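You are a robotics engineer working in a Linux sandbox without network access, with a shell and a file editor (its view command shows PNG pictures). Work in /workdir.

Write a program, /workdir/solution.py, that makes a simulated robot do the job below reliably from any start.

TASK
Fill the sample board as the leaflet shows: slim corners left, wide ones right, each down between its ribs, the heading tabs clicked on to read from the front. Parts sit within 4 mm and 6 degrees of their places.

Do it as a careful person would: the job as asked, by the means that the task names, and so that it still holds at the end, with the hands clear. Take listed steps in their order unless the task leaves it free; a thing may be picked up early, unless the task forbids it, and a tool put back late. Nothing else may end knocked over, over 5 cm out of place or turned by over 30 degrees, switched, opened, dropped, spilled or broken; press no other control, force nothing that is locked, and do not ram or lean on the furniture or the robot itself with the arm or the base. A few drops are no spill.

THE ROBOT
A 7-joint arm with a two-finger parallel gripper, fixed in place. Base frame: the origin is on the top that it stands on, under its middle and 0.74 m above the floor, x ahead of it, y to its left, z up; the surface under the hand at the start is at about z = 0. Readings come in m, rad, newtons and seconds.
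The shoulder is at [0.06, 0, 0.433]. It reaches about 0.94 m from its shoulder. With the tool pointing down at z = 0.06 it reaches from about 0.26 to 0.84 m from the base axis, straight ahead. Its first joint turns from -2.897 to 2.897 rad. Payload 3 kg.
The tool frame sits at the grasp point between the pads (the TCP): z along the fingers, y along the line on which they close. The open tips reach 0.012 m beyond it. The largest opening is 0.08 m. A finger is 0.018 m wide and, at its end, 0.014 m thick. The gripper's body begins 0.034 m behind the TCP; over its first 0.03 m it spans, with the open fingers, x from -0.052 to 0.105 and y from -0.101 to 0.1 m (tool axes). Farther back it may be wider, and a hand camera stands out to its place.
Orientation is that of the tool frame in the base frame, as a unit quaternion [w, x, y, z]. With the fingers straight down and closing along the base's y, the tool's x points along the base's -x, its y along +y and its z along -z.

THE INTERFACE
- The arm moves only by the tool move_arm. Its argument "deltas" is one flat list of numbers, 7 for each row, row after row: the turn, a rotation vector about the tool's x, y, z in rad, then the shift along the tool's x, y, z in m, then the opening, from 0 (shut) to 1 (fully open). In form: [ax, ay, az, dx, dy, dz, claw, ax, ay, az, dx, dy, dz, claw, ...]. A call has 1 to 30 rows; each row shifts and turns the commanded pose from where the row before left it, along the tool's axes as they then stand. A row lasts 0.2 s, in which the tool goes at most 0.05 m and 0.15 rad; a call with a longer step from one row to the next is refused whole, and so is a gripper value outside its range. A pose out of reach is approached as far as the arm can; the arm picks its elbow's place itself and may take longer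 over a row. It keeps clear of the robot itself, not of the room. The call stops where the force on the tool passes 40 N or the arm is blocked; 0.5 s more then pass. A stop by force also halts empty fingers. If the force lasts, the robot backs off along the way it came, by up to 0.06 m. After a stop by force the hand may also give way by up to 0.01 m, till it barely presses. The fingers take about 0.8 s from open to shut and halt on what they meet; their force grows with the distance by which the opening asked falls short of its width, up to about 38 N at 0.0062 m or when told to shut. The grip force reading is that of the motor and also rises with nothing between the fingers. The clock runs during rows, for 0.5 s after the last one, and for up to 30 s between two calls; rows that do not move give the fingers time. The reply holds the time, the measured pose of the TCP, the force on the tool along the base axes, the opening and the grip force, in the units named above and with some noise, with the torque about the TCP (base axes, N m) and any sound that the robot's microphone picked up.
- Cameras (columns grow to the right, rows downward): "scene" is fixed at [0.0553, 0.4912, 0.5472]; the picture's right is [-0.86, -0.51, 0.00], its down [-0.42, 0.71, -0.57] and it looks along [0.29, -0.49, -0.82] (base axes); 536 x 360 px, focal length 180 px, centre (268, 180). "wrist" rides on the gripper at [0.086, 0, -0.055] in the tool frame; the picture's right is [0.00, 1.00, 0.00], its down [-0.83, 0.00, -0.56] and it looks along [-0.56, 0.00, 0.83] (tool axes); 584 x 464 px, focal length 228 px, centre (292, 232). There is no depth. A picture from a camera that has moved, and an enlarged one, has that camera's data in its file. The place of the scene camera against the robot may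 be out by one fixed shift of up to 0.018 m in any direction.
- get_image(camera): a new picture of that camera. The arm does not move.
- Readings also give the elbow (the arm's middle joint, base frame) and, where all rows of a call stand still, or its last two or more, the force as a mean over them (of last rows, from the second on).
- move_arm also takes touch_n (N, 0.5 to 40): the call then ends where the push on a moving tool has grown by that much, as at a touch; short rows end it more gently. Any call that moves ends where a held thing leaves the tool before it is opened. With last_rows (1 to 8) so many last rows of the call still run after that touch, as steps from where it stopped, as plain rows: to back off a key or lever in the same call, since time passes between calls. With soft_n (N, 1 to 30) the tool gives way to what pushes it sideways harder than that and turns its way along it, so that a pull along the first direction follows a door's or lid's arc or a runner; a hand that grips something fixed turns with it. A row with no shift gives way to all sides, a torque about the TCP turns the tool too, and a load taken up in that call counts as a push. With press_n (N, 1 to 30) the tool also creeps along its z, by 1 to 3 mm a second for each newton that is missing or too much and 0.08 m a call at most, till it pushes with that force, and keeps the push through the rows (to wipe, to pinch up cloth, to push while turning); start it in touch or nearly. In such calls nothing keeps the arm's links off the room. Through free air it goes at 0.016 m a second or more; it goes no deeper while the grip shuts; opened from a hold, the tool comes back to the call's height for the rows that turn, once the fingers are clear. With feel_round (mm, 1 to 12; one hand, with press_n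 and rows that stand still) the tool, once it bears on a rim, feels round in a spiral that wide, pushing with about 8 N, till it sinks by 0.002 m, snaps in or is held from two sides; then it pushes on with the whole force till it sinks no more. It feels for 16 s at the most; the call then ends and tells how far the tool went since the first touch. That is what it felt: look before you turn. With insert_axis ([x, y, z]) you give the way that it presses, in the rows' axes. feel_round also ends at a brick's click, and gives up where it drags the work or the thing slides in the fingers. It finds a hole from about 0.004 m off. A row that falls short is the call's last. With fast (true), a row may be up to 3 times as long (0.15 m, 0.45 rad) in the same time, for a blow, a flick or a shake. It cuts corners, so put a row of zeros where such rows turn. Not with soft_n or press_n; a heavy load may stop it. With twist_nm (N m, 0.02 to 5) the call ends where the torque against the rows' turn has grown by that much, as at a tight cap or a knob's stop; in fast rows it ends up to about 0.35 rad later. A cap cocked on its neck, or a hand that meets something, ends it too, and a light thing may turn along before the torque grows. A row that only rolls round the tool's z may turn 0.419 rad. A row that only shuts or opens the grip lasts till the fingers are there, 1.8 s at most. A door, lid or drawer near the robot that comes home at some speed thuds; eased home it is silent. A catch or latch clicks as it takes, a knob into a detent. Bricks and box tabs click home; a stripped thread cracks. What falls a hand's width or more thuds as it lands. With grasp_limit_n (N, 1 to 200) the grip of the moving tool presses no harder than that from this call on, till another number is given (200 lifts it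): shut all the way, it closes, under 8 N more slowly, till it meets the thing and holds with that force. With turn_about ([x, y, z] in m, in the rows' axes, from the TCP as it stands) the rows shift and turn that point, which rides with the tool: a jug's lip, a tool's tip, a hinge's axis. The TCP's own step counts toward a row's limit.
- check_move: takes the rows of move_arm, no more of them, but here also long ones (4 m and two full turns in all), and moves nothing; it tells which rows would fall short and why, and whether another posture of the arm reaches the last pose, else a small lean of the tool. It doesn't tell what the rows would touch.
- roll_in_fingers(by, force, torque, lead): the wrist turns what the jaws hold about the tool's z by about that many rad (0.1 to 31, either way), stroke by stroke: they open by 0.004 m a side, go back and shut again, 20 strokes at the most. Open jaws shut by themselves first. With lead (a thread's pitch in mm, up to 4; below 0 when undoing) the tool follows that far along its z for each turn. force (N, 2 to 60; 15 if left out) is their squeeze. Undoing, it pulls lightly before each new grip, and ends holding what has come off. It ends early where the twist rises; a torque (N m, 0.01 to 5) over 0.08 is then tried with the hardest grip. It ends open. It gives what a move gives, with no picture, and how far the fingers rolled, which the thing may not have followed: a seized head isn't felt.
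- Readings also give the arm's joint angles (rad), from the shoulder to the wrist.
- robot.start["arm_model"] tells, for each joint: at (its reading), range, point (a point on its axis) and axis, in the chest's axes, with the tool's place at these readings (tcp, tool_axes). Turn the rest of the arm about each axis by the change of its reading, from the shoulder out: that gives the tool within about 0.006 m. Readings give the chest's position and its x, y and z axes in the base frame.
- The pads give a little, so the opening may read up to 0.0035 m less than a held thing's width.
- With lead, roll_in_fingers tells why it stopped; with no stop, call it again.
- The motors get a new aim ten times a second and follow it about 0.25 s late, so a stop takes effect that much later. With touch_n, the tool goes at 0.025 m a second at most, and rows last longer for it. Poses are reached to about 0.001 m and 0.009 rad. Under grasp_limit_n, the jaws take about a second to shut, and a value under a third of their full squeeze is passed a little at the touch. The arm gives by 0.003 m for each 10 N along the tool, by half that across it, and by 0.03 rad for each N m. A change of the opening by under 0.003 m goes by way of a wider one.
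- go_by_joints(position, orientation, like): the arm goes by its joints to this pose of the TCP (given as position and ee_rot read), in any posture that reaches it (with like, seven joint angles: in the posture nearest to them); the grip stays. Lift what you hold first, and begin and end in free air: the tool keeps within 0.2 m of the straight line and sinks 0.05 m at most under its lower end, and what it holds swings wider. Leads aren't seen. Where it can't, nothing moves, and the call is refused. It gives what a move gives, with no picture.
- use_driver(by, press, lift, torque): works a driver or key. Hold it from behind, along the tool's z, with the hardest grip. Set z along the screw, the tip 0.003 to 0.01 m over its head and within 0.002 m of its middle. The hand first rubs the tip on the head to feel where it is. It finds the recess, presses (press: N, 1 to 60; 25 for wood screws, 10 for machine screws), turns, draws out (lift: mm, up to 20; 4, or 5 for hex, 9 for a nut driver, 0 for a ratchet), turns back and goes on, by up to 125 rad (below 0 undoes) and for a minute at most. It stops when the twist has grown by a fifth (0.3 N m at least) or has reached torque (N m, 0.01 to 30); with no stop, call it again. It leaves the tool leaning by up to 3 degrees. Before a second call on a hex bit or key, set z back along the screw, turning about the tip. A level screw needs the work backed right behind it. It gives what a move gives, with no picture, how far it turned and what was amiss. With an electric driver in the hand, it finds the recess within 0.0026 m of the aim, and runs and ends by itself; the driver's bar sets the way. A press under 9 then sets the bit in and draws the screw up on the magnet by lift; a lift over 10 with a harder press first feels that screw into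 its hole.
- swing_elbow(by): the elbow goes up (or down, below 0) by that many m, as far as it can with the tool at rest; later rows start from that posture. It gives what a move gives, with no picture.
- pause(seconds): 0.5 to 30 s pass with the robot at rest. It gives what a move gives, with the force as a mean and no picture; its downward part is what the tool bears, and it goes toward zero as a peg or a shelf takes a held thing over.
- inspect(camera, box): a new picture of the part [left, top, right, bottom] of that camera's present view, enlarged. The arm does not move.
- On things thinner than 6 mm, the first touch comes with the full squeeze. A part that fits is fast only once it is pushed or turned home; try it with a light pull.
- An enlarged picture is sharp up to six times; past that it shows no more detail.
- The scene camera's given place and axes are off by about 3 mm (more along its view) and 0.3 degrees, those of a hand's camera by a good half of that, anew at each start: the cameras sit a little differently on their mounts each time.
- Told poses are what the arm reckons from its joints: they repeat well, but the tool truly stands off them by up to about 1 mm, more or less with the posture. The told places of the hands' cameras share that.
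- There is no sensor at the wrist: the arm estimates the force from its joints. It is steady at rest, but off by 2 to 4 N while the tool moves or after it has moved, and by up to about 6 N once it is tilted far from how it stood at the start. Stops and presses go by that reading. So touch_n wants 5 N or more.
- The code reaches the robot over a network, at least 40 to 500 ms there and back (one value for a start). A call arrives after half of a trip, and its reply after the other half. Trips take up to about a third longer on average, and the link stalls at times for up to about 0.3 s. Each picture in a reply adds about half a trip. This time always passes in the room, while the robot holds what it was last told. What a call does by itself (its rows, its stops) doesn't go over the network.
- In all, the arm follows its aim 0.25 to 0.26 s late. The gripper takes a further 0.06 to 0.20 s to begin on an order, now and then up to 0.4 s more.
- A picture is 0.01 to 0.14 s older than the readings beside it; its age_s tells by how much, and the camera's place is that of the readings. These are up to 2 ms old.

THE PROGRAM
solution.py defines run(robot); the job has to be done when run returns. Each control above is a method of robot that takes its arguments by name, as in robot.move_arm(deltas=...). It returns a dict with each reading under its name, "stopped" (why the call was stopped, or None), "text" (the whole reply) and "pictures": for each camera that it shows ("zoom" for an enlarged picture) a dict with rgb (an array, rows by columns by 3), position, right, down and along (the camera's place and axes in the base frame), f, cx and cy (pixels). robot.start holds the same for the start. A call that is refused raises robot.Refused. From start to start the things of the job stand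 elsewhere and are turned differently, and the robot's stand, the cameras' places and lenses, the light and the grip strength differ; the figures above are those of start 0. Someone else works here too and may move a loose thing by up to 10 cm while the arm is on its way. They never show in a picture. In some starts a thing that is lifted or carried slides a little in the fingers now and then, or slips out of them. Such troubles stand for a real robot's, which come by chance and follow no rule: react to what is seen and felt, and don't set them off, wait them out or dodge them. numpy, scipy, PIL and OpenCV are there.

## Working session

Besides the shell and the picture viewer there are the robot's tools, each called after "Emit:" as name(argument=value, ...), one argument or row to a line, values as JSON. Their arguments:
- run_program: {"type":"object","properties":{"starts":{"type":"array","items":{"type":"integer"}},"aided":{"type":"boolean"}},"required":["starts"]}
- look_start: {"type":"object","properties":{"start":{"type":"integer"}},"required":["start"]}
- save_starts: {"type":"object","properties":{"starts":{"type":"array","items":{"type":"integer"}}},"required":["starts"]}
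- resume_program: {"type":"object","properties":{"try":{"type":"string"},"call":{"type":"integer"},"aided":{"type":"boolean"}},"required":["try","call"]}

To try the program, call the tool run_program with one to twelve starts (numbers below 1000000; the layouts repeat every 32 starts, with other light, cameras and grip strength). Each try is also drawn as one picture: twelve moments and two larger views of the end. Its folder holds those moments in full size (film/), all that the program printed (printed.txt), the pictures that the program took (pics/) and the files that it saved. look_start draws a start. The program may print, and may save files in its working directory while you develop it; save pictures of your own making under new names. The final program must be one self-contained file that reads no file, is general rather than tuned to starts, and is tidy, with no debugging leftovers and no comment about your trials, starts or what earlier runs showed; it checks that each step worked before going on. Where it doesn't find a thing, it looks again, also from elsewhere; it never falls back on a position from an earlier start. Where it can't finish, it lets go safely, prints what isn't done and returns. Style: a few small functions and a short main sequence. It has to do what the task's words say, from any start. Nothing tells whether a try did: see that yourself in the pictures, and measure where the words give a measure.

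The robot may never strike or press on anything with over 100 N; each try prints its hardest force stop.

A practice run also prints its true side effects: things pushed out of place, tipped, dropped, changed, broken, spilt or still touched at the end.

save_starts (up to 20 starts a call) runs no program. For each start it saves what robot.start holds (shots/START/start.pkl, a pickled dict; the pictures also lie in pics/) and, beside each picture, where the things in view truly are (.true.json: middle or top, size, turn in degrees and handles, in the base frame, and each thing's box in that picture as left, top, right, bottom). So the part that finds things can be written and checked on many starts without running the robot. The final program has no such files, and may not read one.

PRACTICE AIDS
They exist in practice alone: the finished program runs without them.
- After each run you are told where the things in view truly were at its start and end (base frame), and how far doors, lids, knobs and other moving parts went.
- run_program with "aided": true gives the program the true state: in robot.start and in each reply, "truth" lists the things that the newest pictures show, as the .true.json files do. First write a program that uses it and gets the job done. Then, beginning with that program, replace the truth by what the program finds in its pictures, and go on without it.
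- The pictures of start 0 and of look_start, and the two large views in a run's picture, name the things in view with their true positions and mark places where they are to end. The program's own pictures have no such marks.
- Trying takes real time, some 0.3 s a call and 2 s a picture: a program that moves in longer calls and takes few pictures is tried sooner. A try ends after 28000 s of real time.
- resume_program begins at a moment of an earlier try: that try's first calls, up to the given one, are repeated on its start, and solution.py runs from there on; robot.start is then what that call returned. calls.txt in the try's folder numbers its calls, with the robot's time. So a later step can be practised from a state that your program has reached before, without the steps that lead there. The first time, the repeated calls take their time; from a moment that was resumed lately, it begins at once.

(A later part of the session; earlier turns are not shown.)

```bash
cd /workdir && cat build.sh && wc -l p*_*.py && cat p1_model.py p2_see.py
```

```text
#!/bin/bash
cd /workdir
if [ "$1" = final ]; then cat p[0-9]_*.py > solution.py; else cat p[0-9]_*.py dbg.py $1 > solution.py; fi
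python -c "import ast;ast.parse(open('solution.py').read())" && wc -l solution.py
  167 p1_model.py
  403 p2_see.py
  337 p3_plan.py
  344 p4_act.py
 1251 total
"""Fills the corner sample board. The hand camera finds the board, the room and the pieces;
each piece is then picked, checked in the hand, put in its place and checked again."""
from copy import copy
from dataclasses import dataclass, replace
from functools import cache
from itertools import islice, product

import cv2
import numpy as np
from scipy.optimize import least_squares, linear_sum_assignment
from scipy.spatial.transform import Rotation

# Lengths are in m. A pose is (x, y, z, yaw, pitch, roll). The board's frame has x to the back and y to the left.
FELT_HALF, FELT_Z, RIM, RIB = np.array([0.1525, 0.162]), 0.014, 0.006, 0.005
COLUMNS = (("slim", 0.012, 0.108, "green"), ("medium", 0.017, 0.0, "blue"), ("wide", 0.022, -0.108, "orange"))
ROWS = (("red", -0.0894), ("brown", -0.0387), ("gold", 0.012), ("white", 0.0627), ("black", 0.1134))
TAB_COLOURS = [column[3] for column in COLUMNS]
LEG, THICKNESS, TAB_LENGTH, TAB_WIDTH, TAB_HEIGHT = 0.066, 0.017, 0.068, 0.020, 0.013
PEG_ROW, PEG_SPAN = 0.1402, 0.049
LETTERING = {"SLIM": (0.041, 0.013), "MEDIUM": (0.051, 0.010), "WIDE": (0.047, 0.0135)}
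LEAFLET_HEIGHT, LEAFLET_DEPTH = 0.265, 0.193

# Where the hand looks from, in the board's frame.
BOARD_VIEWS = ((0.05, 0, 0.28, 0, 0.45, 0), (0.03, 0, 0.24, -1.0, 0.4, 0), (0.02, -0.08, 0.11, -0.8, 0.25, 0),
               (0.02, 0.08, 0.11, 0.8, 0.25, 0), (0, 0, 0.24, 1.5, 0.4, 0))
TABLE_VIEWS = ((-0.02, 0.28, 0.26, 0, 0.5, 0), (0.17, 0.28, 0.28, 0, 0.25, 0),
               (0.17, -0.28, 0.28, 0, 0.25, 0), (0, -0.28, 0.26, 0, 0.5, 0))

SHOULDER = np.array([0.06, 0.0, 0.433])
UPPER_ARM, FOREARM, ELBOW_OFFSET, WRIST_OFFSET, HAND_LENGTH = 0.316, 0.384, 0.0825, 0.088, 0.207
JOINT_RANGE = np.array([(-2.8, 2.8), (-1.7, 1.7), (-2.8, 2.8), (0.4, 2.92), (-2.8, 2.8), (-0.5, 3.0), (-3.61, 2.04)])
FLIP = np.diag([-1.0, 1.0, -1.0, 1.0])  # from the hand's frame (z up the fingers, camera at -x) to the tool's
PLATE = ((-0.15, 0.146), (-0.13, 0.217), (0.07, 0.10))
HAND = (((-0.022, 0.022), (-0.104, 0.104), (0.034, 0.105)),   # body
        ((-0.112, 0.055), (-0.018, 0.018), (0.045, 0.085)),   # camera and bracket
        ((-0.045, 0.045), (-0.045, 0.045), (0.105, 0.290)),   # flange
        ((-0.070, 0.0), (-0.070, 0.0), (0.110, 0.155)))       # handle

# Each colour is a line from sheen to shade: log red/green, log blue/green, log brightness against the ground.
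SHADES = {"table": ((0.15, -0.29, 0.3), (0.15, -0.29, -0.9)),
          "felt": ((-0.12, 0.01, 0.3), (-0.14, 0.0, -0.8)),
          "black": ((-0.03, 0.02, -0.2), (-0.03, 0.01, -1.8)),
          "white": ((0.0, -0.02, 0.9), (0.0, -0.02, 0.1)),
          "gold": ((0.03, -0.5, 0.5), (0.25, -1.2, -0.5)),
          "brown": ((0.14, -0.06, -0.1), (0.38, -0.3, -1.0)),
          "red": ((0.43, 0.0, 0.1), (1.2, -0.1, -0.8)),
          "green": ((-0.3, -0.15, 0.0), (-0.9, -0.4, -0.8)),
          "blue": ((-0.25, 0.3, 0.0), (-0.7, 0.7, -0.8)),
          "orange": ((0.38, -0.33, 0.2), (0.7, -1.0, -0.7))}


@dataclass(eq=False)
class Piece:
    """A corner (origin at its outer apex, legs along x and y) or a tab (origin in its middle, x along its text)."""
    name: str
    colour: str
    width: float
    outline: np.ndarray  # a row for each side, anticlockwise: start x, start y, height, whether it is painted
    slot: np.ndarray     # its place in the board's frame
    text: str = ""
    goal: np.ndarray = None
    pose: np.ndarray = None
    lie: str = "up"      # or "over", or "standing": then the pose is the middle of the lower leg, x along it
    pushes: int = 0      # since it was last lifted
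    seated: bool = False


def slab(half_x, half_y, height):
    return np.array([(u * half_x, v * half_y, height, 1) for u, v in ((-1, -1), (1, -1), (1, 1), (-1, 1))])


def list_pieces():
    """The pieces in the leaflet's order; a column is filled from the front, which leaves room for the fingers."""
    corners, tabs = [], []
    block = slab(TAB_LENGTH / 2, TAB_WIDTH / 2, TAB_HEIGHT)
    for size, w, y, tab_colour in COLUMNS:
        vee = np.array([(0, 0, 0.0166, 1), (LEG, 0, 0.015, 0), (LEG, w, 0.015, 1),
                        (w, w, 0.015, 1), (w, LEG, 0.015, 0), (0, LEG, 0.0166, 1)])
        for colour, x in ROWS:
            corners.append(Piece(f"{size} {colour} corner", colour, w, vee, at(x, y, FELT_Z, 0.75 * np.pi)))
        pegs = at(PEG_ROW, y, FELT_Z, -np.pi / 2)
        tabs.append(Piece(f"{size} tab", tab_colour, TAB_WIDTH, block, pegs, size.upper()))
    return corners + tabs


# ---------------------------------------------------------------- geometry

def at(x=0.0, y=0.0, z=0.0, yaw=0.0, pitch=0.0, roll=0.0):
    return np.array([x, y, z, yaw, pitch, roll], float)


def frame(pose):
    """The 4 x 4 matrix of a pose, or of each of many."""
    pose = np.asarray(pose, float)
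    matrix = np.zeros(pose.shape[:-1] + (4, 4))
    matrix[..., :3, :3] = Rotation.from_euler("ZYX", pose[..., 3:]).as_matrix()
    matrix[..., :3, 3], matrix[..., 3, 3] = pose[..., :3], 1
    return matrix


def carry(matrix, points):
    return points @ np.swapaxes(matrix[..., :3, :3], -1, -2) + matrix[..., None, :3, 3]


def local(pose, points):
    return carry(np.linalg.inv(frame(pose)), points)


def pose_of(matrix):
    return np.r_[matrix[:3, 3], Rotation.from_matrix(matrix[:3, :3]).as_euler("ZYX")]


def compose(outer, inner):
    """A pose that is given in the frame of another, in the base frame."""
    return pose_of(frame(outer) @ frame(inner))


def wrap(angle):
    return (angle + np.pi) % (2 * np.pi) - np.pi


def dot(a, b):
    return (a * b).sum(-1, keepdims=True)


def angle(a, b, axis):
    """The turn about an axis from one direction to another."""
    return np.arctan2(dot(np.cross(a, b), axis), dot(a, b))


def bearing(point):
    return np.arctan2(point[1] - SHOULDER[1], point[0] - SHOULDER[0])


def up(pose, height):
    return pose + at(z=height)


def top_of(piece, pose):
    return carry(frame(pose), piece.outline[:, :3])


def rim_points(piece):
    """Points along the lower and the upper edge of a piece."""
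    ring = np.linspace(piece.outline[:, :2], np.roll(piece.outline[:, :2], -1, 0), 9).reshape(-1, 2)
    return np.r_[np.c_[ring, np.full(len(ring), 0.002)], np.c_[ring, np.full(len(ring), THICKNESS)]]


def apart(piece, pose, other):
    """How far a piece moves sideways, at the most, from one pose to another."""
    return np.linalg.norm((top_of(piece, pose) - top_of(piece, other))[:, :2], axis=1).max()


def lattice(box, step):
    """Points that fill a box, which is given by its range along each axis."""
    axes = [np.linspace(low, high, int(np.ceil((high - low) / step)) + 1) for low, high in box]
    return np.stack(np.meshgrid(*axes, indexing="ij"), -1).reshape(-1, len(box))


def fingers(opening):
    """Boxes round the tips and the shanks of both fingers."""
    gap = opening / 2
    return [box for s in (1, -1) for box in (
        ((-0.009, 0.009), sorted((s * gap, s * (gap + 0.014))), (-0.012, 0.007)),
        ((-0.011, 0.011), sorted((s * (gap + 0.003), s * (gap + 0.028))), (0.012, 0.04)))]


# ---------------------------------------------------------------- seeing

FLAT, FREE = at(0.001, 0.001, 0, 0.02), at(0.001, 0.001, 0.001, 0.02, 0.025, 0.025)  # the steps of a fit


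def tints(rgb):
    log = np.log(cv2.GaussianBlur(np.float32(rgb), (0, 0), 0.7) + 6)
    return np.dstack([log[..., 0] - log[..., 1], log[..., 2] - log[..., 1], log.mean(-1)])


def shade_gaps(tint, brightness_weight):
    """For each colour, how unlike it each pixel is."""
    weight = np.float32([1, 1, brightness_weight])
    gaps = []
    for start, end in np.float32(list(SHADES.values())) * weight:
        offset, line = tint * weight - start, end - start
        share = np.clip(offset @ line / (line @ line + 1e-9), 0, 1)
        gaps.append(np.square(offset - share[..., None] * line).sum(-1))
    return np.array(gaps)


def fill_patches(mask, trim):
    """A mask with its holes and bites filled in, and without specks and lines less than trim pixels across."""
    cv2.drawContours(mask, cv2.findContours(mask, cv2.RETR_EXTERNAL, cv2.CHAIN_APPROX_SIMPLE)[0], -1, 1, cv2.FILLED)
    mask = cv2.morphologyEx(mask, cv2.MORPH_OPEN, cv2.getStructuringElement(cv2.MORPH_ELLIPSE, (trim, trim)))
    for patch in cv2.findContours(mask, cv2.RETR_EXTERNAL, cv2.CHAIN_APPROX_SIMPLE)[0]:
        if cv2.contourArea(patch) > 0.55 * cv2.contourArea(cv2.convexHull(patch)):
            cv2.fillConvexPoly(mask, cv2.convexHull(patch), 1)
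    return mask


class View:
    """A picture of the hand camera, sorted into colours, with what the hand hides left out."""

    def __init__(self, picture, hand, opening, grey, mount):
        self.told = np.eye(4)
        self.told[:3] = np.transpose([picture[key] for key in ("right", "down", "along", "position")])
        self.focal, self.centre = picture["f"], np.array([picture["cx"], picture["cy"]]) - 0.5
        self.remount(mount)
        self.tint = tints(picture["rgb"]) - grey
        self.clear = np.ones(self.tint.shape[:2], np.float32)
        for box in fingers(opening) + [((-0.022, 0.022), (-0.104, 0.104), (0.036, 0.06))]:
            self.hide(carry(hand, lattice(box, 1)))
        ground = self.clear * (shade_gaps(self.tint, 0).argmin(0) < 2)
        light, weight = (cv2.GaussianBlur(image, (0, 0), 20) for image in (ground * self.tint[..., 2], ground))
        self.tint[..., 2] -= light / (weight + 1e-6)
        gaps = shade_gaps(self.tint, 0.2)
        self.label, self.label_but_tabs = np.uint8(gaps.argmin(0)), np.uint8(gaps[:-len(TAB_COLOURS)].argmin(0))

    def remount(self, mount):
        """Corrects the camera's told place by a shift and a turn in its own axes."""
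        error = np.eye(4)
        error[:3, :3], error[:3, 3] = Rotation.from_rotvec(mount[3:]).as_matrix(), mount[:3]
        self.camera = self.told @ error
        self.eye = self.camera[:3, 3]

    def pixels(self, points):
        seen = (points - self.eye) @ self.camera[:3, :3]
        return self.centre + self.focal * seen[..., :2] / np.maximum(seen[..., 2:], 0.01)

    def on_plane(self, pixels, z):
        rays = np.c_[(pixels - self.centre) / self.focal, np.ones(len(pixels))] @ self.camera[:3, :3].T
        return self.eye + rays * (z - self.eye[2]) / rays[:, 2:]

    def hide(self, points):
        hull = cv2.convexHull(np.int32(self.pixels(points).round()))
        cv2.fillConvexPoly(self.clear, hull, 0)
        cv2.polylines(self.clear, [hull], True, 0, 5)

    def without(self, corners):
        """The same view with these corners left out."""
        view = copy(self)
        view.clear = self.clear.copy()
        for corner in corners:
            leg = lattice(((0, LEG), (0, corner.width), (0, THICKNESS)), 1)
            view.hide(carry(frame(corner.pose), leg))
            view.hide(carry(frame(corner.pose), leg[:, [1, 0, 2]]))
        return view

    def paint(self, colour):
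        mask = np.uint8((self.label if colour in TAB_COLOURS else self.label_but_tabs) == list(SHADES).index(colour))
        if colour in ("black", "blue", "green"):  # the wood's tint bleeds a pixel deep into these
            mask = cv2.dilate(mask, cv2.getStructuringElement(cv2.MORPH_CROSS, (3, 3)))
        if colour in TAB_COLOURS:
            mask = fill_patches(mask, int(0.003 * self.focal / self.eye[2]) * 2 + 1)
        return cv2.GaussianBlur(np.float32(mask), (0, 0), 0.8)

    def steepness(self, points):
        """How well points are seen, from 1 (from straight above) down to 0 (from the side)."""
        squares = np.square(self.eye - points)
        return 1 / (1 + 16 * (squares[..., :2].sum(-1) / squares[..., 2]) ** 2)

    def read(self, image, points):
        """The values of an image at points (rows by columns by 3) of the room; 0 outside the picture."""
        return cv2.remap(image, np.float32(self.pixels(points)), None, cv2.INTER_LINEAR)


def floor_grid(pose, half, step):
    """A square of level points round a pose, in rows along its x and columns along its y."""
    points = carry(frame(pose), lattice(((-half, half), (-half, half), (0, 0)), step))
    side = round(len(points) ** 0.5)
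    return points.reshape(side, side, 3)


def largest_patch(mask, trim):
    """The largest connected part of a mask that is at least trim cells across."""
    mask = cv2.morphologyEx(np.uint8(mask), cv2.MORPH_OPEN, np.ones((trim, trim), np.uint8))
    count, labels, stats, _ = cv2.connectedComponentsWithStats(mask)
    return labels == (1 + stats[1:, cv2.CC_STAT_AREA].argmax() if count > 1 else -1)


def spot_board(view):
    """The rough pose of the board, or None unless all its felt is in view."""
    grid = floor_grid(at(*view.eye[:2], FELT_Z), 0.6, 0.003)
    felt = grid[largest_patch(view.read(view.paint("felt") * view.clear, grid) > 0.5, 5)]
    if len(felt) < 4:
        return None
    centre, size, degrees = cv2.minAreaRect(np.float32(felt[:, :2]))
    if np.abs(np.sort(size) - 2 * FELT_HALF).max() > 0.02:
        return None
    yaw = np.radians(degrees) + (size[0] > size[1]) * np.pi / 2
    return at(*centre, yaw=wrap(yaw + np.pi * (np.cos(yaw - bearing(centre)) < 0)))


def follow_board(view, board):
    """The rough pose of a board that was seen before, though pieces now cut its felt up."""
    felt = Piece("board", "felt", 0, slab(*FELT_HALF, 0), board)
    pose, _ = refit(felt, view, up(board, FELT_Z), at(0.1, 0.1, 0, 0.3), at(0.002, 0.002, 0, 0.01))
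    return up(pose, -FELT_Z)


def felt_border(view):
    """The places in the picture, finer than a pixel, where felt or grey turns into wood."""
    warmth = view.tint[..., 0] - view.tint[..., 1] - 0.17
    clear = cv2.erode(view.clear, np.ones((21, 21)))
    found = []
    for du, dv in ((1, 0), (0, 1)):
        here, there = warmth[:-1, :-1], np.roll(warmth, (-dv, -du), (0, 1))[:-1, :-1]
        v, u = np.nonzero((here * there < 0) & (clear[:-1, :-1] > 0))
        share = here[v, u] / (here[v, u] - there[v, u])
        found.append(np.c_[u + share * du, v + share * dv])
    return np.concatenate(found)


def calibrate(views, board):
    """Fits the camera's mount and the board's pose to the felt's border. Also gives the misfit, in pixels."""
    def misfit(x, view, pixels):
        view.remount(x[:6])
        points = view.on_plane(pixels, FELT_Z)
        outside = (np.abs(local(at(x[6], x[7], yaw=x[8]), points)[:, :2]) - FELT_HALF).max(1)
        return outside * view.focal / np.linalg.norm(points - view.eye, axis=1) - 100 * x[9]

    def misfits(x, edges):
        return np.concatenate([misfit(x, view, pixels) for view, pixels in edges] + [x[:6] / 0.01])

    x = np.r_[np.zeros(6), board[[0, 1, 3]], 0]
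    borders = [(view, felt_border(view)) for view in views]
    for reach in (12, 4, 1.5):
        edges = [(view, pixels[np.abs(misfit(x, view, pixels)) < reach]) for view, pixels in borders]
        x = least_squares(misfits, x, args=(edges,), loss="cauchy", f_scale=reach / 5, x_scale=0.001).x
    return x[:6], at(x[6], x[7], yaw=x[8]), np.median(np.abs(misfits(x, edges)))


class Room:
    """The table between its walls and the leaflet on it, as a map of heights."""
    CELL, HALF = 0.001, 0.9

    def __init__(self, views, board):
        self.board = board
        grid = floor_grid(board, 0.8, 0.004)
        wood = np.max([view.read(view.paint("table") * view.clear, grid) for view in views], 0) > 0.6
        wood |= (np.abs(local(board, grid)[..., :2]) < FELT_HALF + 2 * RIM).all(-1)
        wood = largest_patch(wood, 3)
        table = grid[wood]
        self.axes = min((at(yaw=board[3] + turn) for turn in np.arange(-0.3, 0.3, 0.005)),
                        key=lambda axes: np.ptp(local(axes, table)[:, 1]))
        x, y, _ = local(self.axes, table).T
        self.back, self.right, self.left = x.max(), y.min(), y.max()
        x, y, _ = np.moveaxis(local(self.axes, grid), -1, 0)
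        behind = (local(board, grid)[..., 0] > 0) & (x < self.back) & (y > self.right) & (y < self.left)
        leaflet = largest_patch(behind & ~wood, 9)
        self.foot, self.sides = x[leaflet].min(), (y[leaflet].min(), y[leaflet].max())
        self.wedge = carry(frame(self.axes), np.array([(self.foot + u, v, z) for v in self.sides for u, z in (
            (0, 0), (LEAFLET_DEPTH, 0), (LEAFLET_DEPTH, LEAFLET_HEIGHT))]))
        self.bare = self.draw_heights()

    def coordinates(self, pose):
        """The x and the y of each cell of the map in the frame of a level pose."""
        line = np.linspace(-self.HALF, self.HALF, round(2 * self.HALF / self.CELL) + 1, dtype=np.float32)
        x, y, cos, sin = np.float32([*pose[:2], np.cos(pose[3]), np.sin(pose[3])])
        u, v = line[:, None] - x, line - y
        return cos * u + sin * v, cos * v - sin * u

    def draw_heights(self):
        (x, y), gap = self.coordinates(self.axes), 0.007
        heights = np.clip((x + gap - float(self.foot)) / LEAFLET_DEPTH * LEAFLET_HEIGHT, 0, LEAFLET_HEIGHT + gap)
        heights *= (y > self.sides[0] - gap) & (y < self.sides[1] + gap)
        heights[(x > self.back - gap) | (y < self.right + gap) | (y > self.left - gap)] = 2
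        (x, y), half = self.coordinates(self.board), FELT_HALF + RIM + 0.005
        heights[(np.abs(x) < half[0]) & (np.abs(y) < half[1])] = FELT_Z
        return heights

    def heights_with(self, pieces, without=None):
        """The map with the known pieces drawn into it."""
        heights = self.bare.copy()
        for piece in sorted((p for p in pieces if p.pose is not None and p is not without), key=lambda p: p.pose[2]):
            corners = top_of(piece, piece.pose)
            cells, top = self.cells(corners)[:, ::-1].copy(), corners[:, 2].max() + 0.002
            cv2.fillPoly(heights, [cells], top)
            cv2.polylines(heights, [cells], True, top, 4)
        return heights

    def blank(self, view):
        """Leaves the walls, the leaflet and the robot's plate out of a view."""
        pixels = np.argwhere(np.ones_like(view.clear))[:, ::-1]
        view.clear *= (self.under(view.on_plane(pixels, 0)) < 0.02).reshape(view.clear.shape)
        view.hide(self.wedge)
        view.hide(lattice(PLATE, 1))

    def cells(self, points):
        last = len(self.bare) - 1
        return np.int32(np.clip((points[..., :2] + self.HALF) / self.CELL + 0.5, 0, last))

    def under(self, points, heights=None):
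        cells = self.cells(points)
        return (self.bare if heights is None else heights)[cells[..., 0], cells[..., 1]]


def sample_outline(piece):
    """Points along the upper edge of a piece, the outward normals there, and whether the flank below is painted."""
    start = piece.outline[:, :2]
    sides = np.roll(start, -1, 0) - start
    lengths = np.linalg.norm(sides, axis=1)
    counts = np.int32(np.ceil(lengths / 0.009))
    side = np.repeat(np.arange(len(counts)), counts)
    share = np.concatenate([(np.arange(count) + 0.5) / count for count in counts])
    points = np.c_[start[side] + share[:, None] * sides[side], piece.outline[side, 2]]
    return points, np.c_[sides[side, 1], -sides[side, 0], 0 * side] / lengths[side, None], piece.outline[side, 3]


def likeness(piece, matrices, sights, reach):
    """For each placing of a piece, from 0 to 1: how well its paint fills its outline and ends there."""
    points, normals, painted = sample_outline(piece)
    tops, normals = carry(matrices, points), normals @ np.swapaxes(matrices[:, :3, :3], 1, 2)
    total, weight, best_seen = 0, 1e-9, 0
    for view, paint in sights:
        slant = (view.eye - tops) / (view.eye - tops)[..., 2:]
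        facing = (slant * normals).sum(-1)
        flank = (facing > 0) * painted
        edges = tops - (flank * points[:, 2])[..., None] * matrices[:, None, :3, 2]
        seen = view.read(view.clear, edges - reach * normals) * view.read(view.clear, edges + reach * normals)
        # A flank that is seen at a grazing angle mirrors the ground, so its foot is a poor witness.
        trust = seen * np.where(flank * (facing < 0.5), 0.3, 1) * view.steepness(tops)
        contrast = sum(view.read(paint, edges - k * reach * normals) - view.read(paint, edges + k * reach * normals)
                       for k in (0.5, 1)) / 2
        filled = (seen * view.read(paint, tops - 0.006 * normals)).sum(1) / (seen.sum(1) + 1e-9)
        total, weight = total + (trust * contrast).sum(1) * filled, weight + trust.sum(1)
        best_seen = np.maximum(best_seen, seen.mean(1))
    return total / weight * np.minimum(best_seen / 0.6, 1)


def fit(piece, sights, start, steps, place=frame):
    """Climbs from a start to the pose whose placing best explains the pictures; gives it with its likeness."""
    moves = np.array([move for move in product(*[(0, -step, step) if step else (0,) for step in steps])
                      if np.count_nonzero(move) <= 3])
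    for scale in (4, 4, 2, 2, 2, 1, 1, 1, 0.5, 0.5, 0.25, 0.25):
        trials = start + scale * moves
        start = trials[likeness(piece, place(trials), sights, max(0.0015 * scale, 0.002)).argmax()]
    return start, likeness(piece, place(start[None]), sights, 0.003)[0]


def fit_resting(piece, sights, start):
    """Fits a piece as lying flat on the table or the board, unless it fits clearly better as propped up."""
    flat, flat_score = fit(piece, sights, start, up(FLAT, 0.001 * (start[2] > 0)))
    free, free_score = fit(piece, sights, flat, FREE)
    raised = np.abs(top_of(piece, free) - top_of(piece, flat))[:, 2].max() > 0.006
    return free if raised and free_score > flat_score + 0.08 else flat


def draw_word(text):
    """A tab's lettering, in pixels of 0.5 mm."""
    word = cv2.putText(np.zeros((120, 800), np.uint8), text, (20, 100), cv2.FONT_HERSHEY_SIMPLEX, 3, 255, 12)
    x, y, w, h = cv2.boundingRect(word)
    size = [round(length / 0.0005) for length in LETTERING[text]]
    word = cv2.resize(np.float32(word[y:y + h, x:x + w]), size, interpolation=cv2.INTER_AREA)
    return cv2.GaussianBlur(word, (0, 0), 1.2)


def read_tab(tab, pose, views):
    """Turns a tab's pose the way its lettering runs; also tells how well that could be read."""
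    face = floor_grid(compose(pose, at(z=TAB_HEIGHT, yaw=-np.pi / 2)), 0.03, 0.0005)[41:-41]
    word, match = draw_word(tab.text), np.zeros(2)
    for view in views:
        patch = view.read(view.tint, face)[..., 2]
        match += view.read(view.clear, face).mean() * np.array([cv2.matchTemplate(
            np.float32(turned), word, cv2.TM_CCOEFF_NORMED).max() for turned in (patch, patch[::-1, ::-1])])
    return compose(pose, at(yaw=np.pi * match.argmax())), match.max()


def shows_moulding(corner, view):
    """Whether a dark line runs along one of a corner's legs; its back has none."""
    face = floor_grid(compose(corner.pose, at(LEG / 2, LEG / 2, 0.016)), LEG / 2, 0.0005)
    light, width = view.read(view.tint, face)[..., 2], round(corner.width / 0.0005)
    across = np.median(np.array([light, light.T])[:, width:-8, 3:width - 2], 1)
    banks = np.minimum(np.maximum.accumulate(across, 1), np.maximum.accumulate(across[:, ::-1], 1)[:, ::-1])
    return (banks - across).max() > 0.05


def shows_face(piece, view):
    """Whether a piece lies face up. The pose of a tab that does is turned the way it reads."""
    if not piece.text:
        return shows_moulding(piece, view)
    turned, match = read_tab(piece, piece.pose, [view])
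    if match > 0.45:
        piece.pose = turned
    return match > 0.45


def likely_poses(piece, sights, room, heights):
    """Rough poses, best first and each in another spot, at which a piece of this colour may lie."""
    grid = floor_grid(room.board, 0.7, 0.005)
    grid[..., 2] = room.under(grid, heights)
    votes = sum(view.steepness(grid) * view.read((paint - 0.4) * view.clear, grid + (0, 0, 0.015))
                for view, paint in sights)
    seeds = grid[(votes > 0.01) & (room.under(grid) < 0.02)]
    poses = np.array([at(*seed, yaw) for seed in seeds for yaw in np.arange(0, 2 * np.pi, 0.2)]).reshape(-1, 6)
    if len(poses):
        middle = piece.outline[::len(piece.outline) // 2, :3].mean(0) * (1, 1, 0)
        poses[:, :3] = carry(frame(poses), -middle[None])[:, 0]
        batches = np.array_split(poses, len(poses) // 2000 + 1)
        scores = np.concatenate([likeness(piece, frame(batch), sights, 0.007) for batch in batches])
        while scores.max() > 0.15:
            best = poses[scores.argmax()]
            scores[np.linalg.norm(poses[:, :2] - best[:2], axis=1) < 0.03] = 0
            yield best


def is_seen_home(piece, views):
    pose, score = fit(piece, [(view, view.paint(piece.colour)) for view in views], piece.goal, FLAT)
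    return score > 0.3 and apart(piece, pose, piece.goal) < 0.004


def shows_board(view, room, pieces):
    """Whether felt and wood are seen where they belong, which they aren't if the board has been moved."""
    room.blank(view)
    for piece in pieces:
        if piece.pose is not None:
            view.hide(carry(frame(piece.pose), rim_points(piece)))
    grid = floor_grid(up(room.board, FELT_Z), 0.25, 0.003)
    outside = (np.abs(local(room.board, grid)[..., :2]) - FELT_HALF).max(-1)
    wood, felt = (view.read(view.paint(colour) * view.clear, grid) > 0.6 for colour in ("table", "felt"))
    return largest_patch(wood & (outside < -0.003) | felt & (outside > RIM + 0.003), 3).sum() < 60


def search(loose, known, views, room):
    """Finds loose pieces of one colour anywhere on the table or the board."""
    colour, poses = loose[0].colour, []
    sights = [(view, view.paint(colour)) for view in views]
    rest = [(view.without([piece for piece in known if piece.colour == colour]), paint) for view, paint in sights]
    for rough in islice(likely_poses(loose[len(loose) // 2], rest, room, room.heights_with(known)), len(loose) + 2):
        near = [sight for sight in sights if sight[0].read(sight[0].clear, top_of(loose[0], rough)[None]).any()]
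        poses.append([fit_resting(piece, near, rough) for piece in loose])
    if poses:
        scores = np.array([likeness(piece, frame(spots), rest, 0.003)
                           for piece, spots in zip(loose, np.swapaxes(poses, 0, 1))])
        for number, spot in zip(*linear_sum_assignment(-scores)):
            piece, pose = loose[number], poses[spot][number]
            if scores[number, spot] > 0.35:
                piece.pose = read_tab(piece, pose, views)[0] if piece.text else pose


def search_standing(corner, known, views, room):
    """Finds a corner that stands on its side, by its lower leg."""
    leg = replace(corner, outline=slab((LEG - corner.width) / 2, THICKNESS / 2, corner.width))
    search([leg], known, views, room)
    if leg.pose is not None:
        corner.pose, corner.lie = leg.pose * (1, 1, 1, 1, 0, 0), "standing"


def find_pieces(pieces, views, room):
    """Finds the loose pieces; the pose of one that isn't seen is None. One with nothing under it lies flat."""
    seated, loose = [piece for piece in pieces if piece.seated], [piece for piece in pieces if not piece.seated]
    for piece in pieces:
        piece.pose, piece.lie = piece.goal if piece.seated else None, "up"
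    for colour in dict.fromkeys(piece.colour for piece in loose):
        search([piece for piece in loose if piece.colour == colour], seated, views, room)
    for piece in loose:
        if piece.pose is not None and piece.pose[2] != 0:
            props = room.under(carry(frame(piece.pose), rim_points(piece)), room.heights_with(pieces, piece))
            if not ((props > 0.01) & (props < 0.06)).any():
                sights = [(view, view.paint(piece.colour)) for view in views]
                piece.pose, _ = fit(piece, sights, piece.pose * (1, 1, 0, 1, 0, 0), FLAT)
        elif piece.pose is None and not piece.text:
            search_standing(piece, [other for other in pieces if other.pose is not None], views, room)


def refit(piece, view, start, spread, steps, place=frame):
    """Fits a piece in one view, beginning anywhere within spread of start."""
    sights = [(view, view.paint(piece.colour))]
    scale = np.where(steps, steps, 1)
    trials = start + scale * lattice([(-r, r) for r in spread / scale], 5)
    return fit(piece, sights, trials[likeness(piece, place(trials), sights, 0.006).argmax()], steps, place)
```

```bash
cd /workdir && cat p3_plan.py
```

```text
# ---------------------------------------------------------------- planning

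TOPPLE_OPENING, TOW_OPENING = 0.052, PEG_SPAN + 0.015


@dataclass(eq=False)
class Grasp:
    pose: np.ndarray  # of the hand in the piece's frame, before the fingers shut
    held: np.ndarray  # the same, once they have drawn the piece into line
    laid: np.ndarray  # the same, as the piece is set down
    width: float
    opening: float
    lengthwise: bool  # only such a grasp leaves room to put the piece in its place


@cache
def list_grasps(piece):
    """The ways to hold a piece, best first: by its length, across it, and for tight spots askew or off centre."""
    w, quarter = piece.width, np.pi / 2
    if piece.text:
        lengthwise = [(0, 0, yaw) for yaw in (quarter, -quarter)]
        across = [(x, 0, yaw) for x in (0, 0.022, -0.022) for yaw in (0, np.pi)]
    else:
        lengthwise = [spot for v, turn in ((w / 2, 0), (w / 2, np.pi), (0.004, 0))
                      for spot in ((LEG / 2, v, turn - quarter), (v, LEG / 2, turn + np.pi))]
        across = [spot for u, turn in product((w + 0.014, w + 0.024, 0.057), (np.pi, 0))
                  for spot in ((u, w / 2, turn), (w / 2, u, turn + quarter))]
    kinds = [(lengthwise, TAB_LENGTH if piece.text else LEG, 0, 0)]
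    skews = (0, 0.25, -0.25, 0.5, -0.5, 0.7, -0.7)
    kinds += [(across, w, skew, shift) for shift in (0, 0.016, -0.016) for skew in skews]
    grasps = []
    for spots, width, skew, shift in kinds:
        opening = min(width / np.cos(skew) + 0.018 * abs(np.tan(skew)) + 2 * abs(shift) + 0.013, 0.08)
        tips = RIB + 0.001 if spots is lengthwise and not piece.text else 0.003
        for pitch, (x, y, yaw) in product((0, 0.3, 0.55, -0.25, 0.7, 0.8), spots):
            ahead, height = 0.006 * np.sin(pitch), tips + tip_drop(pitch)
            pose = compose(at(x, y, 0, yaw + skew), at(ahead, shift, height, 0, pitch))
            held = compose(at(x, y, 0, yaw), at(ahead, 0, height, 0, pitch))
            grasps.append(Grasp(pose, held, held, width, opening, spots is lengthwise))
    return grasps


@cache
def turning_grasp(piece):
    """The hold with which a tab is rolled onto its next side, or a corner is stood up to be tipped over."""
    w, quarter = piece.width, np.pi / 2
    if piece.text:
        held = at(0, -0.003, 0.018, quarter, -0.4)
        return Grasp(held, held, at(0, 0.01, 0.0185, quarter, 0.85), TAB_LENGTH, 0.08, True)
    held = at(0.0608, w / 2, 0.018, 0, 0.8)
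    return Grasp(held, held, at(LEG - 0.001, w / 2, 0.061, 0, -0.77), w, w + 0.013, False)


def stood_up(corner, pose):
    """The pose of a corner that was stood up from this one; its face then looks along -y."""
    return compose(pose, at(LEG + THICKNESS / 2, (LEG + corner.width) / 2, 0, np.pi / 2))


def tip_drop(pitch):
    """How far the lowest edge of a fingertip lies under the grasp point."""
    return 0.012 * np.cos(pitch) + 0.009 * abs(np.sin(pitch))


def hover(pose, piece_pose):
    """A hand's pose, raised till the piece clears the others."""
    return up(pose, max(0.042 - piece_pose[2], 0.025))


def radius(pose):
    return np.hypot(*(pose[:2] - SHOULDER[:2]))


def outward(pose, distance):
    return pose + distance * at(np.cos(bearing(pose)), np.sin(bearing(pose)))


def twist(pose):
    """The hand's turn against the arm, 0 in the middle of the last joint's range."""
    return wrap(pose[3] - bearing(pose) - np.pi / 4)


@np.errstate(invalid="ignore")
def solve_arm(poses):
    """For each pose and each of many angles of the last joint: all joint angles, and balls round elbow and wrist."""
    x, y, z, tcp = np.moveaxis(frame(poses)[:, None, :3], -1, 0)
    q7 = np.arange(*JOINT_RANGE[6], 0.025)[:, None] + np.zeros_like(tcp[..., :1])
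    out = np.cos(q7) * x + np.sin(q7) * y
    wrist, axis6 = tcp + HAND_LENGTH * z - WRIST_OFFSET * out, np.cross(z, out)
    span = np.sqrt(dot(wrist - SHOULDER, wrist - SHOULDER))
    line, (upper, fore) = (wrist - SHOULDER) / span, np.hypot((UPPER_ARM, FOREARM), ELBOW_OFFSET)
    spread = np.arccos((fore ** 2 + span ** 2 - upper ** 2) / (2 * fore * span)) + np.arctan(ELBOW_OFFSET / FOREARM)
    sideways, downward = dot(line, out), -dot(line, z)
    q6 = np.arctan2(sideways, downward) - np.arccos(np.cos(spread) / np.hypot(sideways, downward))
    axis5 = np.sin(q6) * out - np.cos(q6) * z
    axis4 = np.cross(line, axis5) / np.sin(spread)
    elbow = wrist - FOREARM * axis5 + ELBOW_OFFSET * np.cross(axis4, axis5)
    axis3 = (UPPER_ARM * (elbow - SHOULDER) - ELBOW_OFFSET * np.cross(axis4, elbow - SHOULDER)) / upper ** 2
    axis1 = np.array([0.0, 0.0, 1.0])
    axis2 = np.cross(axis1, axis3) * np.sign(dot(axis3[..., :2], line[..., :2]))
    axis2 /= np.sqrt(dot(axis2, axis2))
    joints = np.concatenate([angle((0, 1, 0), axis2, axis1), angle(axis1, axis3, axis2), angle(axis2, axis4, axis3),
                             angle(axis3, axis5, axis4), angle(axis4, axis6, axis5), q6, q7], -1)
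    return joints, np.stack([elbow - 0.06 * axis4, elbow + 0.06 * axis4, wrist, wrist + 0.075 * axis6], -2)


def postures(room, poses):
    """The least twisted joint angles for each pose that keep the arm off itself and the walls, or None."""
    joints, balls = solve_arm(poses)
    fits = ((joints >= JOINT_RANGE[:, 0]) & (joints <= JOINT_RANGE[:, 1])).all(-1) & (np.abs(joints[..., 4]) < 1.7)
    fits &= np.linalg.norm(balls[..., -1, :2] - SHOULDER[:2], axis=-1) > 0.132
    fits &= np.abs(joints[..., 6] + np.pi / 4 + twist(poses.T)[:, None]) < np.pi  # not a full turn off
    if room:
        to_walls = carry(frame(room.axes), np.array([(1, 0, -0.6), (0, 1, -0.6), (0, -1, -0.6)]))
        skin = balls[fits][:, :, None] + 0.085 * to_walls
        fits[fits] = (skin[..., 2] > room.under(skin)).all((1, 2))
    strain = np.where(fits, joints[..., 2] ** 2 + 0.3 * joints[..., 4] ** 2, np.inf)
    return joints[np.arange(len(joints)), strain.argmin(1)] if fits.any(1).all() else None


def in_the_open(room, pose):
    """The nearest pose that is well clear of the robot's base, the walls and the leaflet."""
    pose = outward(pose, max(0.35 - radius(pose), 0))
    if room:
        x, y, _ = local(room.axes, pose[None, :3])[0]
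        x, y = min(x, room.foot - 0.1), np.clip(y, room.right + 0.16, room.left - 0.16)
        pose[:2] = compose(room.axes, at(x, y))[:2]
    return pose


def route(room, start, end):
    """A way that leads out into the open, swings round the robot's base there, and leads in again."""
    first, last = in_the_open(room, start), in_the_open(room, end)
    ends = np.array([(bearing(p), p[2], np.clip(twist(q) + bearing(q) - bearing(p), -2.7, 2.7), *p[4:])
                     for p, q in ((first, start), (last, end))])
    count = int(max(*np.ptp(ends, 0) / (0.45, 0.3, 0.8, 0.5, 0.5), abs(radius(last) - radius(first)) / 0.09)) + 2
    radii = map(radius, np.linspace(first, last, count))
    swing = [at(SHOULDER[0] + r * np.cos(a), r * np.sin(a), z, a + turn + np.pi / 4, *lean)
             for r, (a, z, turn, *lean) in zip(radii, np.linspace(*ends, count))]
    return [in_the_open(room, pose) for pose in swing] + [end]


def refine(poses, step, turn):
    """The same way in steps of at most this length and turn."""
    way = [poses[0]]
    for pose in poses[1:]:
        change = pose - way[-1]
        change[3] = wrap(change[3])
        count = int(max(np.linalg.norm(change[:3]) / step, np.linalg.norm(change[3:]) / turn)) + 1
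        way += list(way[-1] + np.outer(np.arange(1, count + 1) / count, change))
    return np.array(way)


@cache
def hand_points(opening):
    return np.concatenate([lattice(box, 0.02) for box in HAND] + [lattice(box, 0.006) for box in fingers(opening)])


def is_free(room, heights, points):
    """Whether points lie above the heights and clear of the robot's plate and foot."""
    low, high = np.transpose(PLATE)
    in_plate = ((points > low - 0.005) & (points < high + 0.005)).all(-1)
    in_foot = (np.linalg.norm(points[..., :2] - SHOULDER[:2], axis=-1) < 0.1) & (points[..., 2] > low[2])
    return not (in_plate | in_foot | (points[..., 2] < room.under(points, heights))).any()


def is_clear(room, heights, poses, opening, load=np.zeros((0, 3))):
    """Whether the arm, the hand and a load (points in the hand's frame) can go along these poses."""
    points = np.r_[hand_points(opening), load]
    if abs(twist(poses[-1])) > 3 or not is_free(room, heights, carry(frame(poses[-1]), points)):
        return False
    way = refine(poses, 0.02, 0.2)
    joints = postures(room, way) if is_free(room, heights, carry(frame(way), points)) else None
    return joints is not None and np.abs(np.diff(joints[:, 3:], axis=0)).max() < 0.7


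def behind(piece, back):
    return compose(piece.goal, at(-back * 0.5 ** 0.5, -back * 0.5 ** 0.5, RIB))


def is_slidable(piece):
    """Whether the rib behind its slot is broad enough to lay it on."""
    return not piece.text and piece.colour != ROWS[-1][0]


def can_be_pushed_home(piece):
    """Whether a piece lies level at its place or, for a corner, on the rib straight behind it."""
    x, y, z = local(piece.goal, piece.pose[None, :3])[0]
    in_line = -0.066 < x + y < 0 and abs(x - y) < 0.01 and abs(wrap(piece.pose[3] - piece.goal[3])) < 0.15
    return z < 0.012 and (in_line and is_slidable(piece) or apart(piece, piece.pose, piece.goal) < 0.007)


class Planner:
    """Finds the next move for one piece. Each kind of move gives None where it is not needed or not possible."""

    def __init__(self, room, pieces, piece, start, barred):
        self.room, self.piece, self.start, self.barred, self.rim = room, piece, start, barred, rim_points(piece)
        self.heights, self.others, self.takeable = room.heights_with(pieces), room.heights_with(pieces, piece), {}

    def is_barred(self, hand):
        return any((np.abs(frame(hand) - frame(other)) @ (0.1, 0.1, 0.1, 1)).max() < 0.012 for other in self.barred)

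    def way(self, start, pose, grip):
        hand = compose(pose, grip)
        return route(self.room, start, hover(hand, pose)) + [hand]

    def can_take(self, grasp):
        if grasp not in self.takeable:
            way = self.way(self.start, self.piece.pose, grasp.pose)
            load = local(grasp.held, self.rim if self.piece.pose[2] == 0 else self.rim[:0])
            self.takeable[grasp] = (is_clear(self.room, self.heights, way, grasp.opening)
                                    and is_clear(self.room, self.others, way[-3:], grasp.width, load)
                                    and not self.is_barred(way[-1]))
        return self.takeable[grasp]

    def can_hold(self, grasp, pose, grip):
        way = self.way(self.start, pose, grip)
        return (is_clear(self.room, self.others, way[-3:], grasp.opening, local(grasp.held, self.rim))
                and not self.is_barred(way[-1]))

    def can_carry(self, grasp, pose, target):
        lifted = hover(compose(pose, grasp.pose), pose)
        way = [lifted] + self.way(lifted, target, grasp.laid)
        return (self.can_hold(grasp, target, grasp.laid)
                and is_clear(self.room, self.others, way, grasp.width, local(grasp.held, self.rim)))

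    def can_bring(self, grasp, target):
        return self.can_take(grasp) and self.can_carry(grasp, self.piece.pose, target)

    def can_sweep(self, way, opening):
        return is_clear(self.room, self.others, route(self.room, self.start, way[0]) + way[1:], opening)

    def can_turn(self, pose):
        grasp = turning_grasp(self.piece)
        return (is_clear(self.room, self.others, self.way(self.start, pose, grasp.pose), grasp.opening)
                and self.can_carry(grasp, pose, pose)
                and (self.piece.text or self.tipping_way(stood_up(self.piece, pose), (1,))))

    def free_spots(self, turns):
        """Poses on the bare table with room all round the piece, in easy reach, the nearest first."""
        places = lattice(((0.1, 0.6), (-0.6, 0.6)), 0.025)
        gaps = np.linalg.norm(places - self.piece.pose[:2], axis=1)
        needed = (self.rim[:, None] + lattice(((-0.012, 0.012), (-0.012, 0.012), (0, 0)), 0.012)).reshape(-1, 3)
        for place, turn in product(places[np.argsort(gaps)][np.sort(gaps) > 0.04], turns):
            spot = at(*place, 0, self.piece.goal[3] + turn)
            if 0.28 < radius(spot) < 0.52 and is_free(self.room, self.others, carry(frame(spot), needed)):
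                yield spot

    def endings(self, backs=(0.012, 0.02, 0.027, 0.034, 0.041)):
        """The grasps with which the piece can be laid in its place, and then those for the rib behind it."""
        piece = self.piece
        targets = [piece.goal] + [behind(piece, back) for back in backs if is_slidable(piece)]
        return ((grasp, target) for target in targets for grasp in list_grasps(piece)
                if grasp.lengthwise and self.can_hold(grasp, target, grasp.laid))

    def stage(self, suits, turns=(0,)):
        """A grasp and a spot on the table that suits the move after it."""
        grasps = list(islice(filter(self.can_take, list_grasps(self.piece)), 4))
        spots = filter(suits, self.free_spots(turns)) if grasps else ()
        return next(((grasp, spot) for spot in spots for grasp in grasps if self.can_bring(grasp, spot)), None)

    def stroke(self, target, sides):
        """Where a fingertip on the piece's top begins and ends to wipe it to a target; side 0 is with shut fingers."""
        piece = self.piece
        spots = [(x, 0, TAB_HEIGHT) for x in (0, 0.024, -0.024)] if piece.text else [(0.01, 0.01, THICKNESS)]
        turns = sorted(np.arange(-np.pi, np.pi, np.pi / 24), key=abs)
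        for side, spot, pitch, turn in product(sides, spots, (0.3, 0.55, 0, 0.45, 0.8), turns):
            edge, opening = at(-0.009 * np.sign(pitch), 0.052 * side, 0.012), 0.08 * abs(side)
            tip = compose(at(*spot, turn - piece.slot[3], pitch), edge)
            first, last = compose(piece.pose * (1, 1, 1, 1, 0, 0), tip), compose(target, tip)
            if (is_clear(self.room, self.others, [last, first], opening) and not self.is_barred(first)
                    and self.can_sweep([up(first, 0.03)], opening)):
                return first, last, opening
        return None

    def tipping_way(self, pose, sides):
        """The way of the fingers, one at each end of a corner that stands at this pose, that tips it over."""
        for side, yaw, pitch in product(sides, (-np.pi / 2, np.pi / 2), (0, 0.3)):
            first, last = (compose(pose, at(0, side * y, 0.052, yaw, pitch)) for y in (-0.04, 0.03))
            way = [up(first, 0.04), first, last, up(last, 0.04)]
            if self.can_sweep(way, TOPPLE_OPENING):
                return way
        return None

    def tow(self, home):
        """Where to take the board by its middle pegs and where to leave it, if it was moved and that hinders."""
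        shift = at(*(home - self.room.board)[:2])
        if np.linalg.norm(shift) < 0.012 or any(self.endings(())):
            return None
        end = home + 0.006 * shift / np.linalg.norm(shift)  # the board lags behind the hand
        for pitch, yaw in product((0, 0.3, 0.55), (0, np.pi)):
            grip = at(PEG_ROW, 0, FELT_Z + 0.002 + tip_drop(pitch), yaw, pitch)
            first, last = compose(self.room.board, grip), compose(end, grip)
            way = [up(first, 0.03), first, last, up(last, 0.03)]
            if self.can_sweep(way, TOW_OPENING) and not self.is_barred(first):
                return first, last
        return None

    def topple(self):
        """The way that tips a standing corner over."""
        return self.tipping_way(self.piece.pose, (1, -1)) if self.piece.lie == "standing" else None

    def turn(self):
        """The grasp that turns an upset piece where it lies, else a move to a spot where that can be done."""
        if self.piece.lie != "over":
            return None
        grasp = turning_grasp(self.piece)
        if self.can_take(grasp) and self.can_turn(self.piece.pose):
            return grasp, self.piece.pose
        return self.stage(self.can_turn, np.arange(0, 2 * np.pi, np.pi / 4))

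    def push(self):
        """The stroke that brings a piece home from close by."""
        return self.stroke(self.piece.goal, (0,)) if self.piece.pushes < 2 and can_be_pushed_home(self.piece) else None

    def lift(self):
        """A grasp and a target: the piece's place, else the rib behind it, else a spot to take it from anew."""
        if self.piece.lie != "up":
            return None
        on_table = self.piece.pose[2] == 0  # only there is its height sure
        for grasp, target in self.endings() if on_table else ():
            if self.can_bring(grasp, target):
                return grasp, target
        seconds = [grasp for grasp, _ in islice(self.endings(), 3)]
        if not seconds:
            return None if on_table else self.stage(lambda spot: True)
        return self.stage(lambda spot: any(self.can_hold(grasp, spot, grasp.held) for grasp in seconds))

    def drag(self):
        """A stroke that draws a piece on the table towards the open, if it could be put in its place from there."""
        pose = self.piece.pose
        if pose[2] == 0 and self.piece.lie != "standing" and any(self.endings()):
            x, y = (in_the_open(self.room, pose) - pose)[:2]
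            for heading in np.arctan2(y, x) + np.array([0, 0.4, -0.4, 0.8, -0.8]):
                target = pose + 0.08 * at(np.cos(heading), np.sin(heading))
                if is_free(self.room, self.others, carry(frame(np.linspace(pose, target, 9)), self.rim)):
                    return self.stroke(target, (0, 1, -1))
        return None
```

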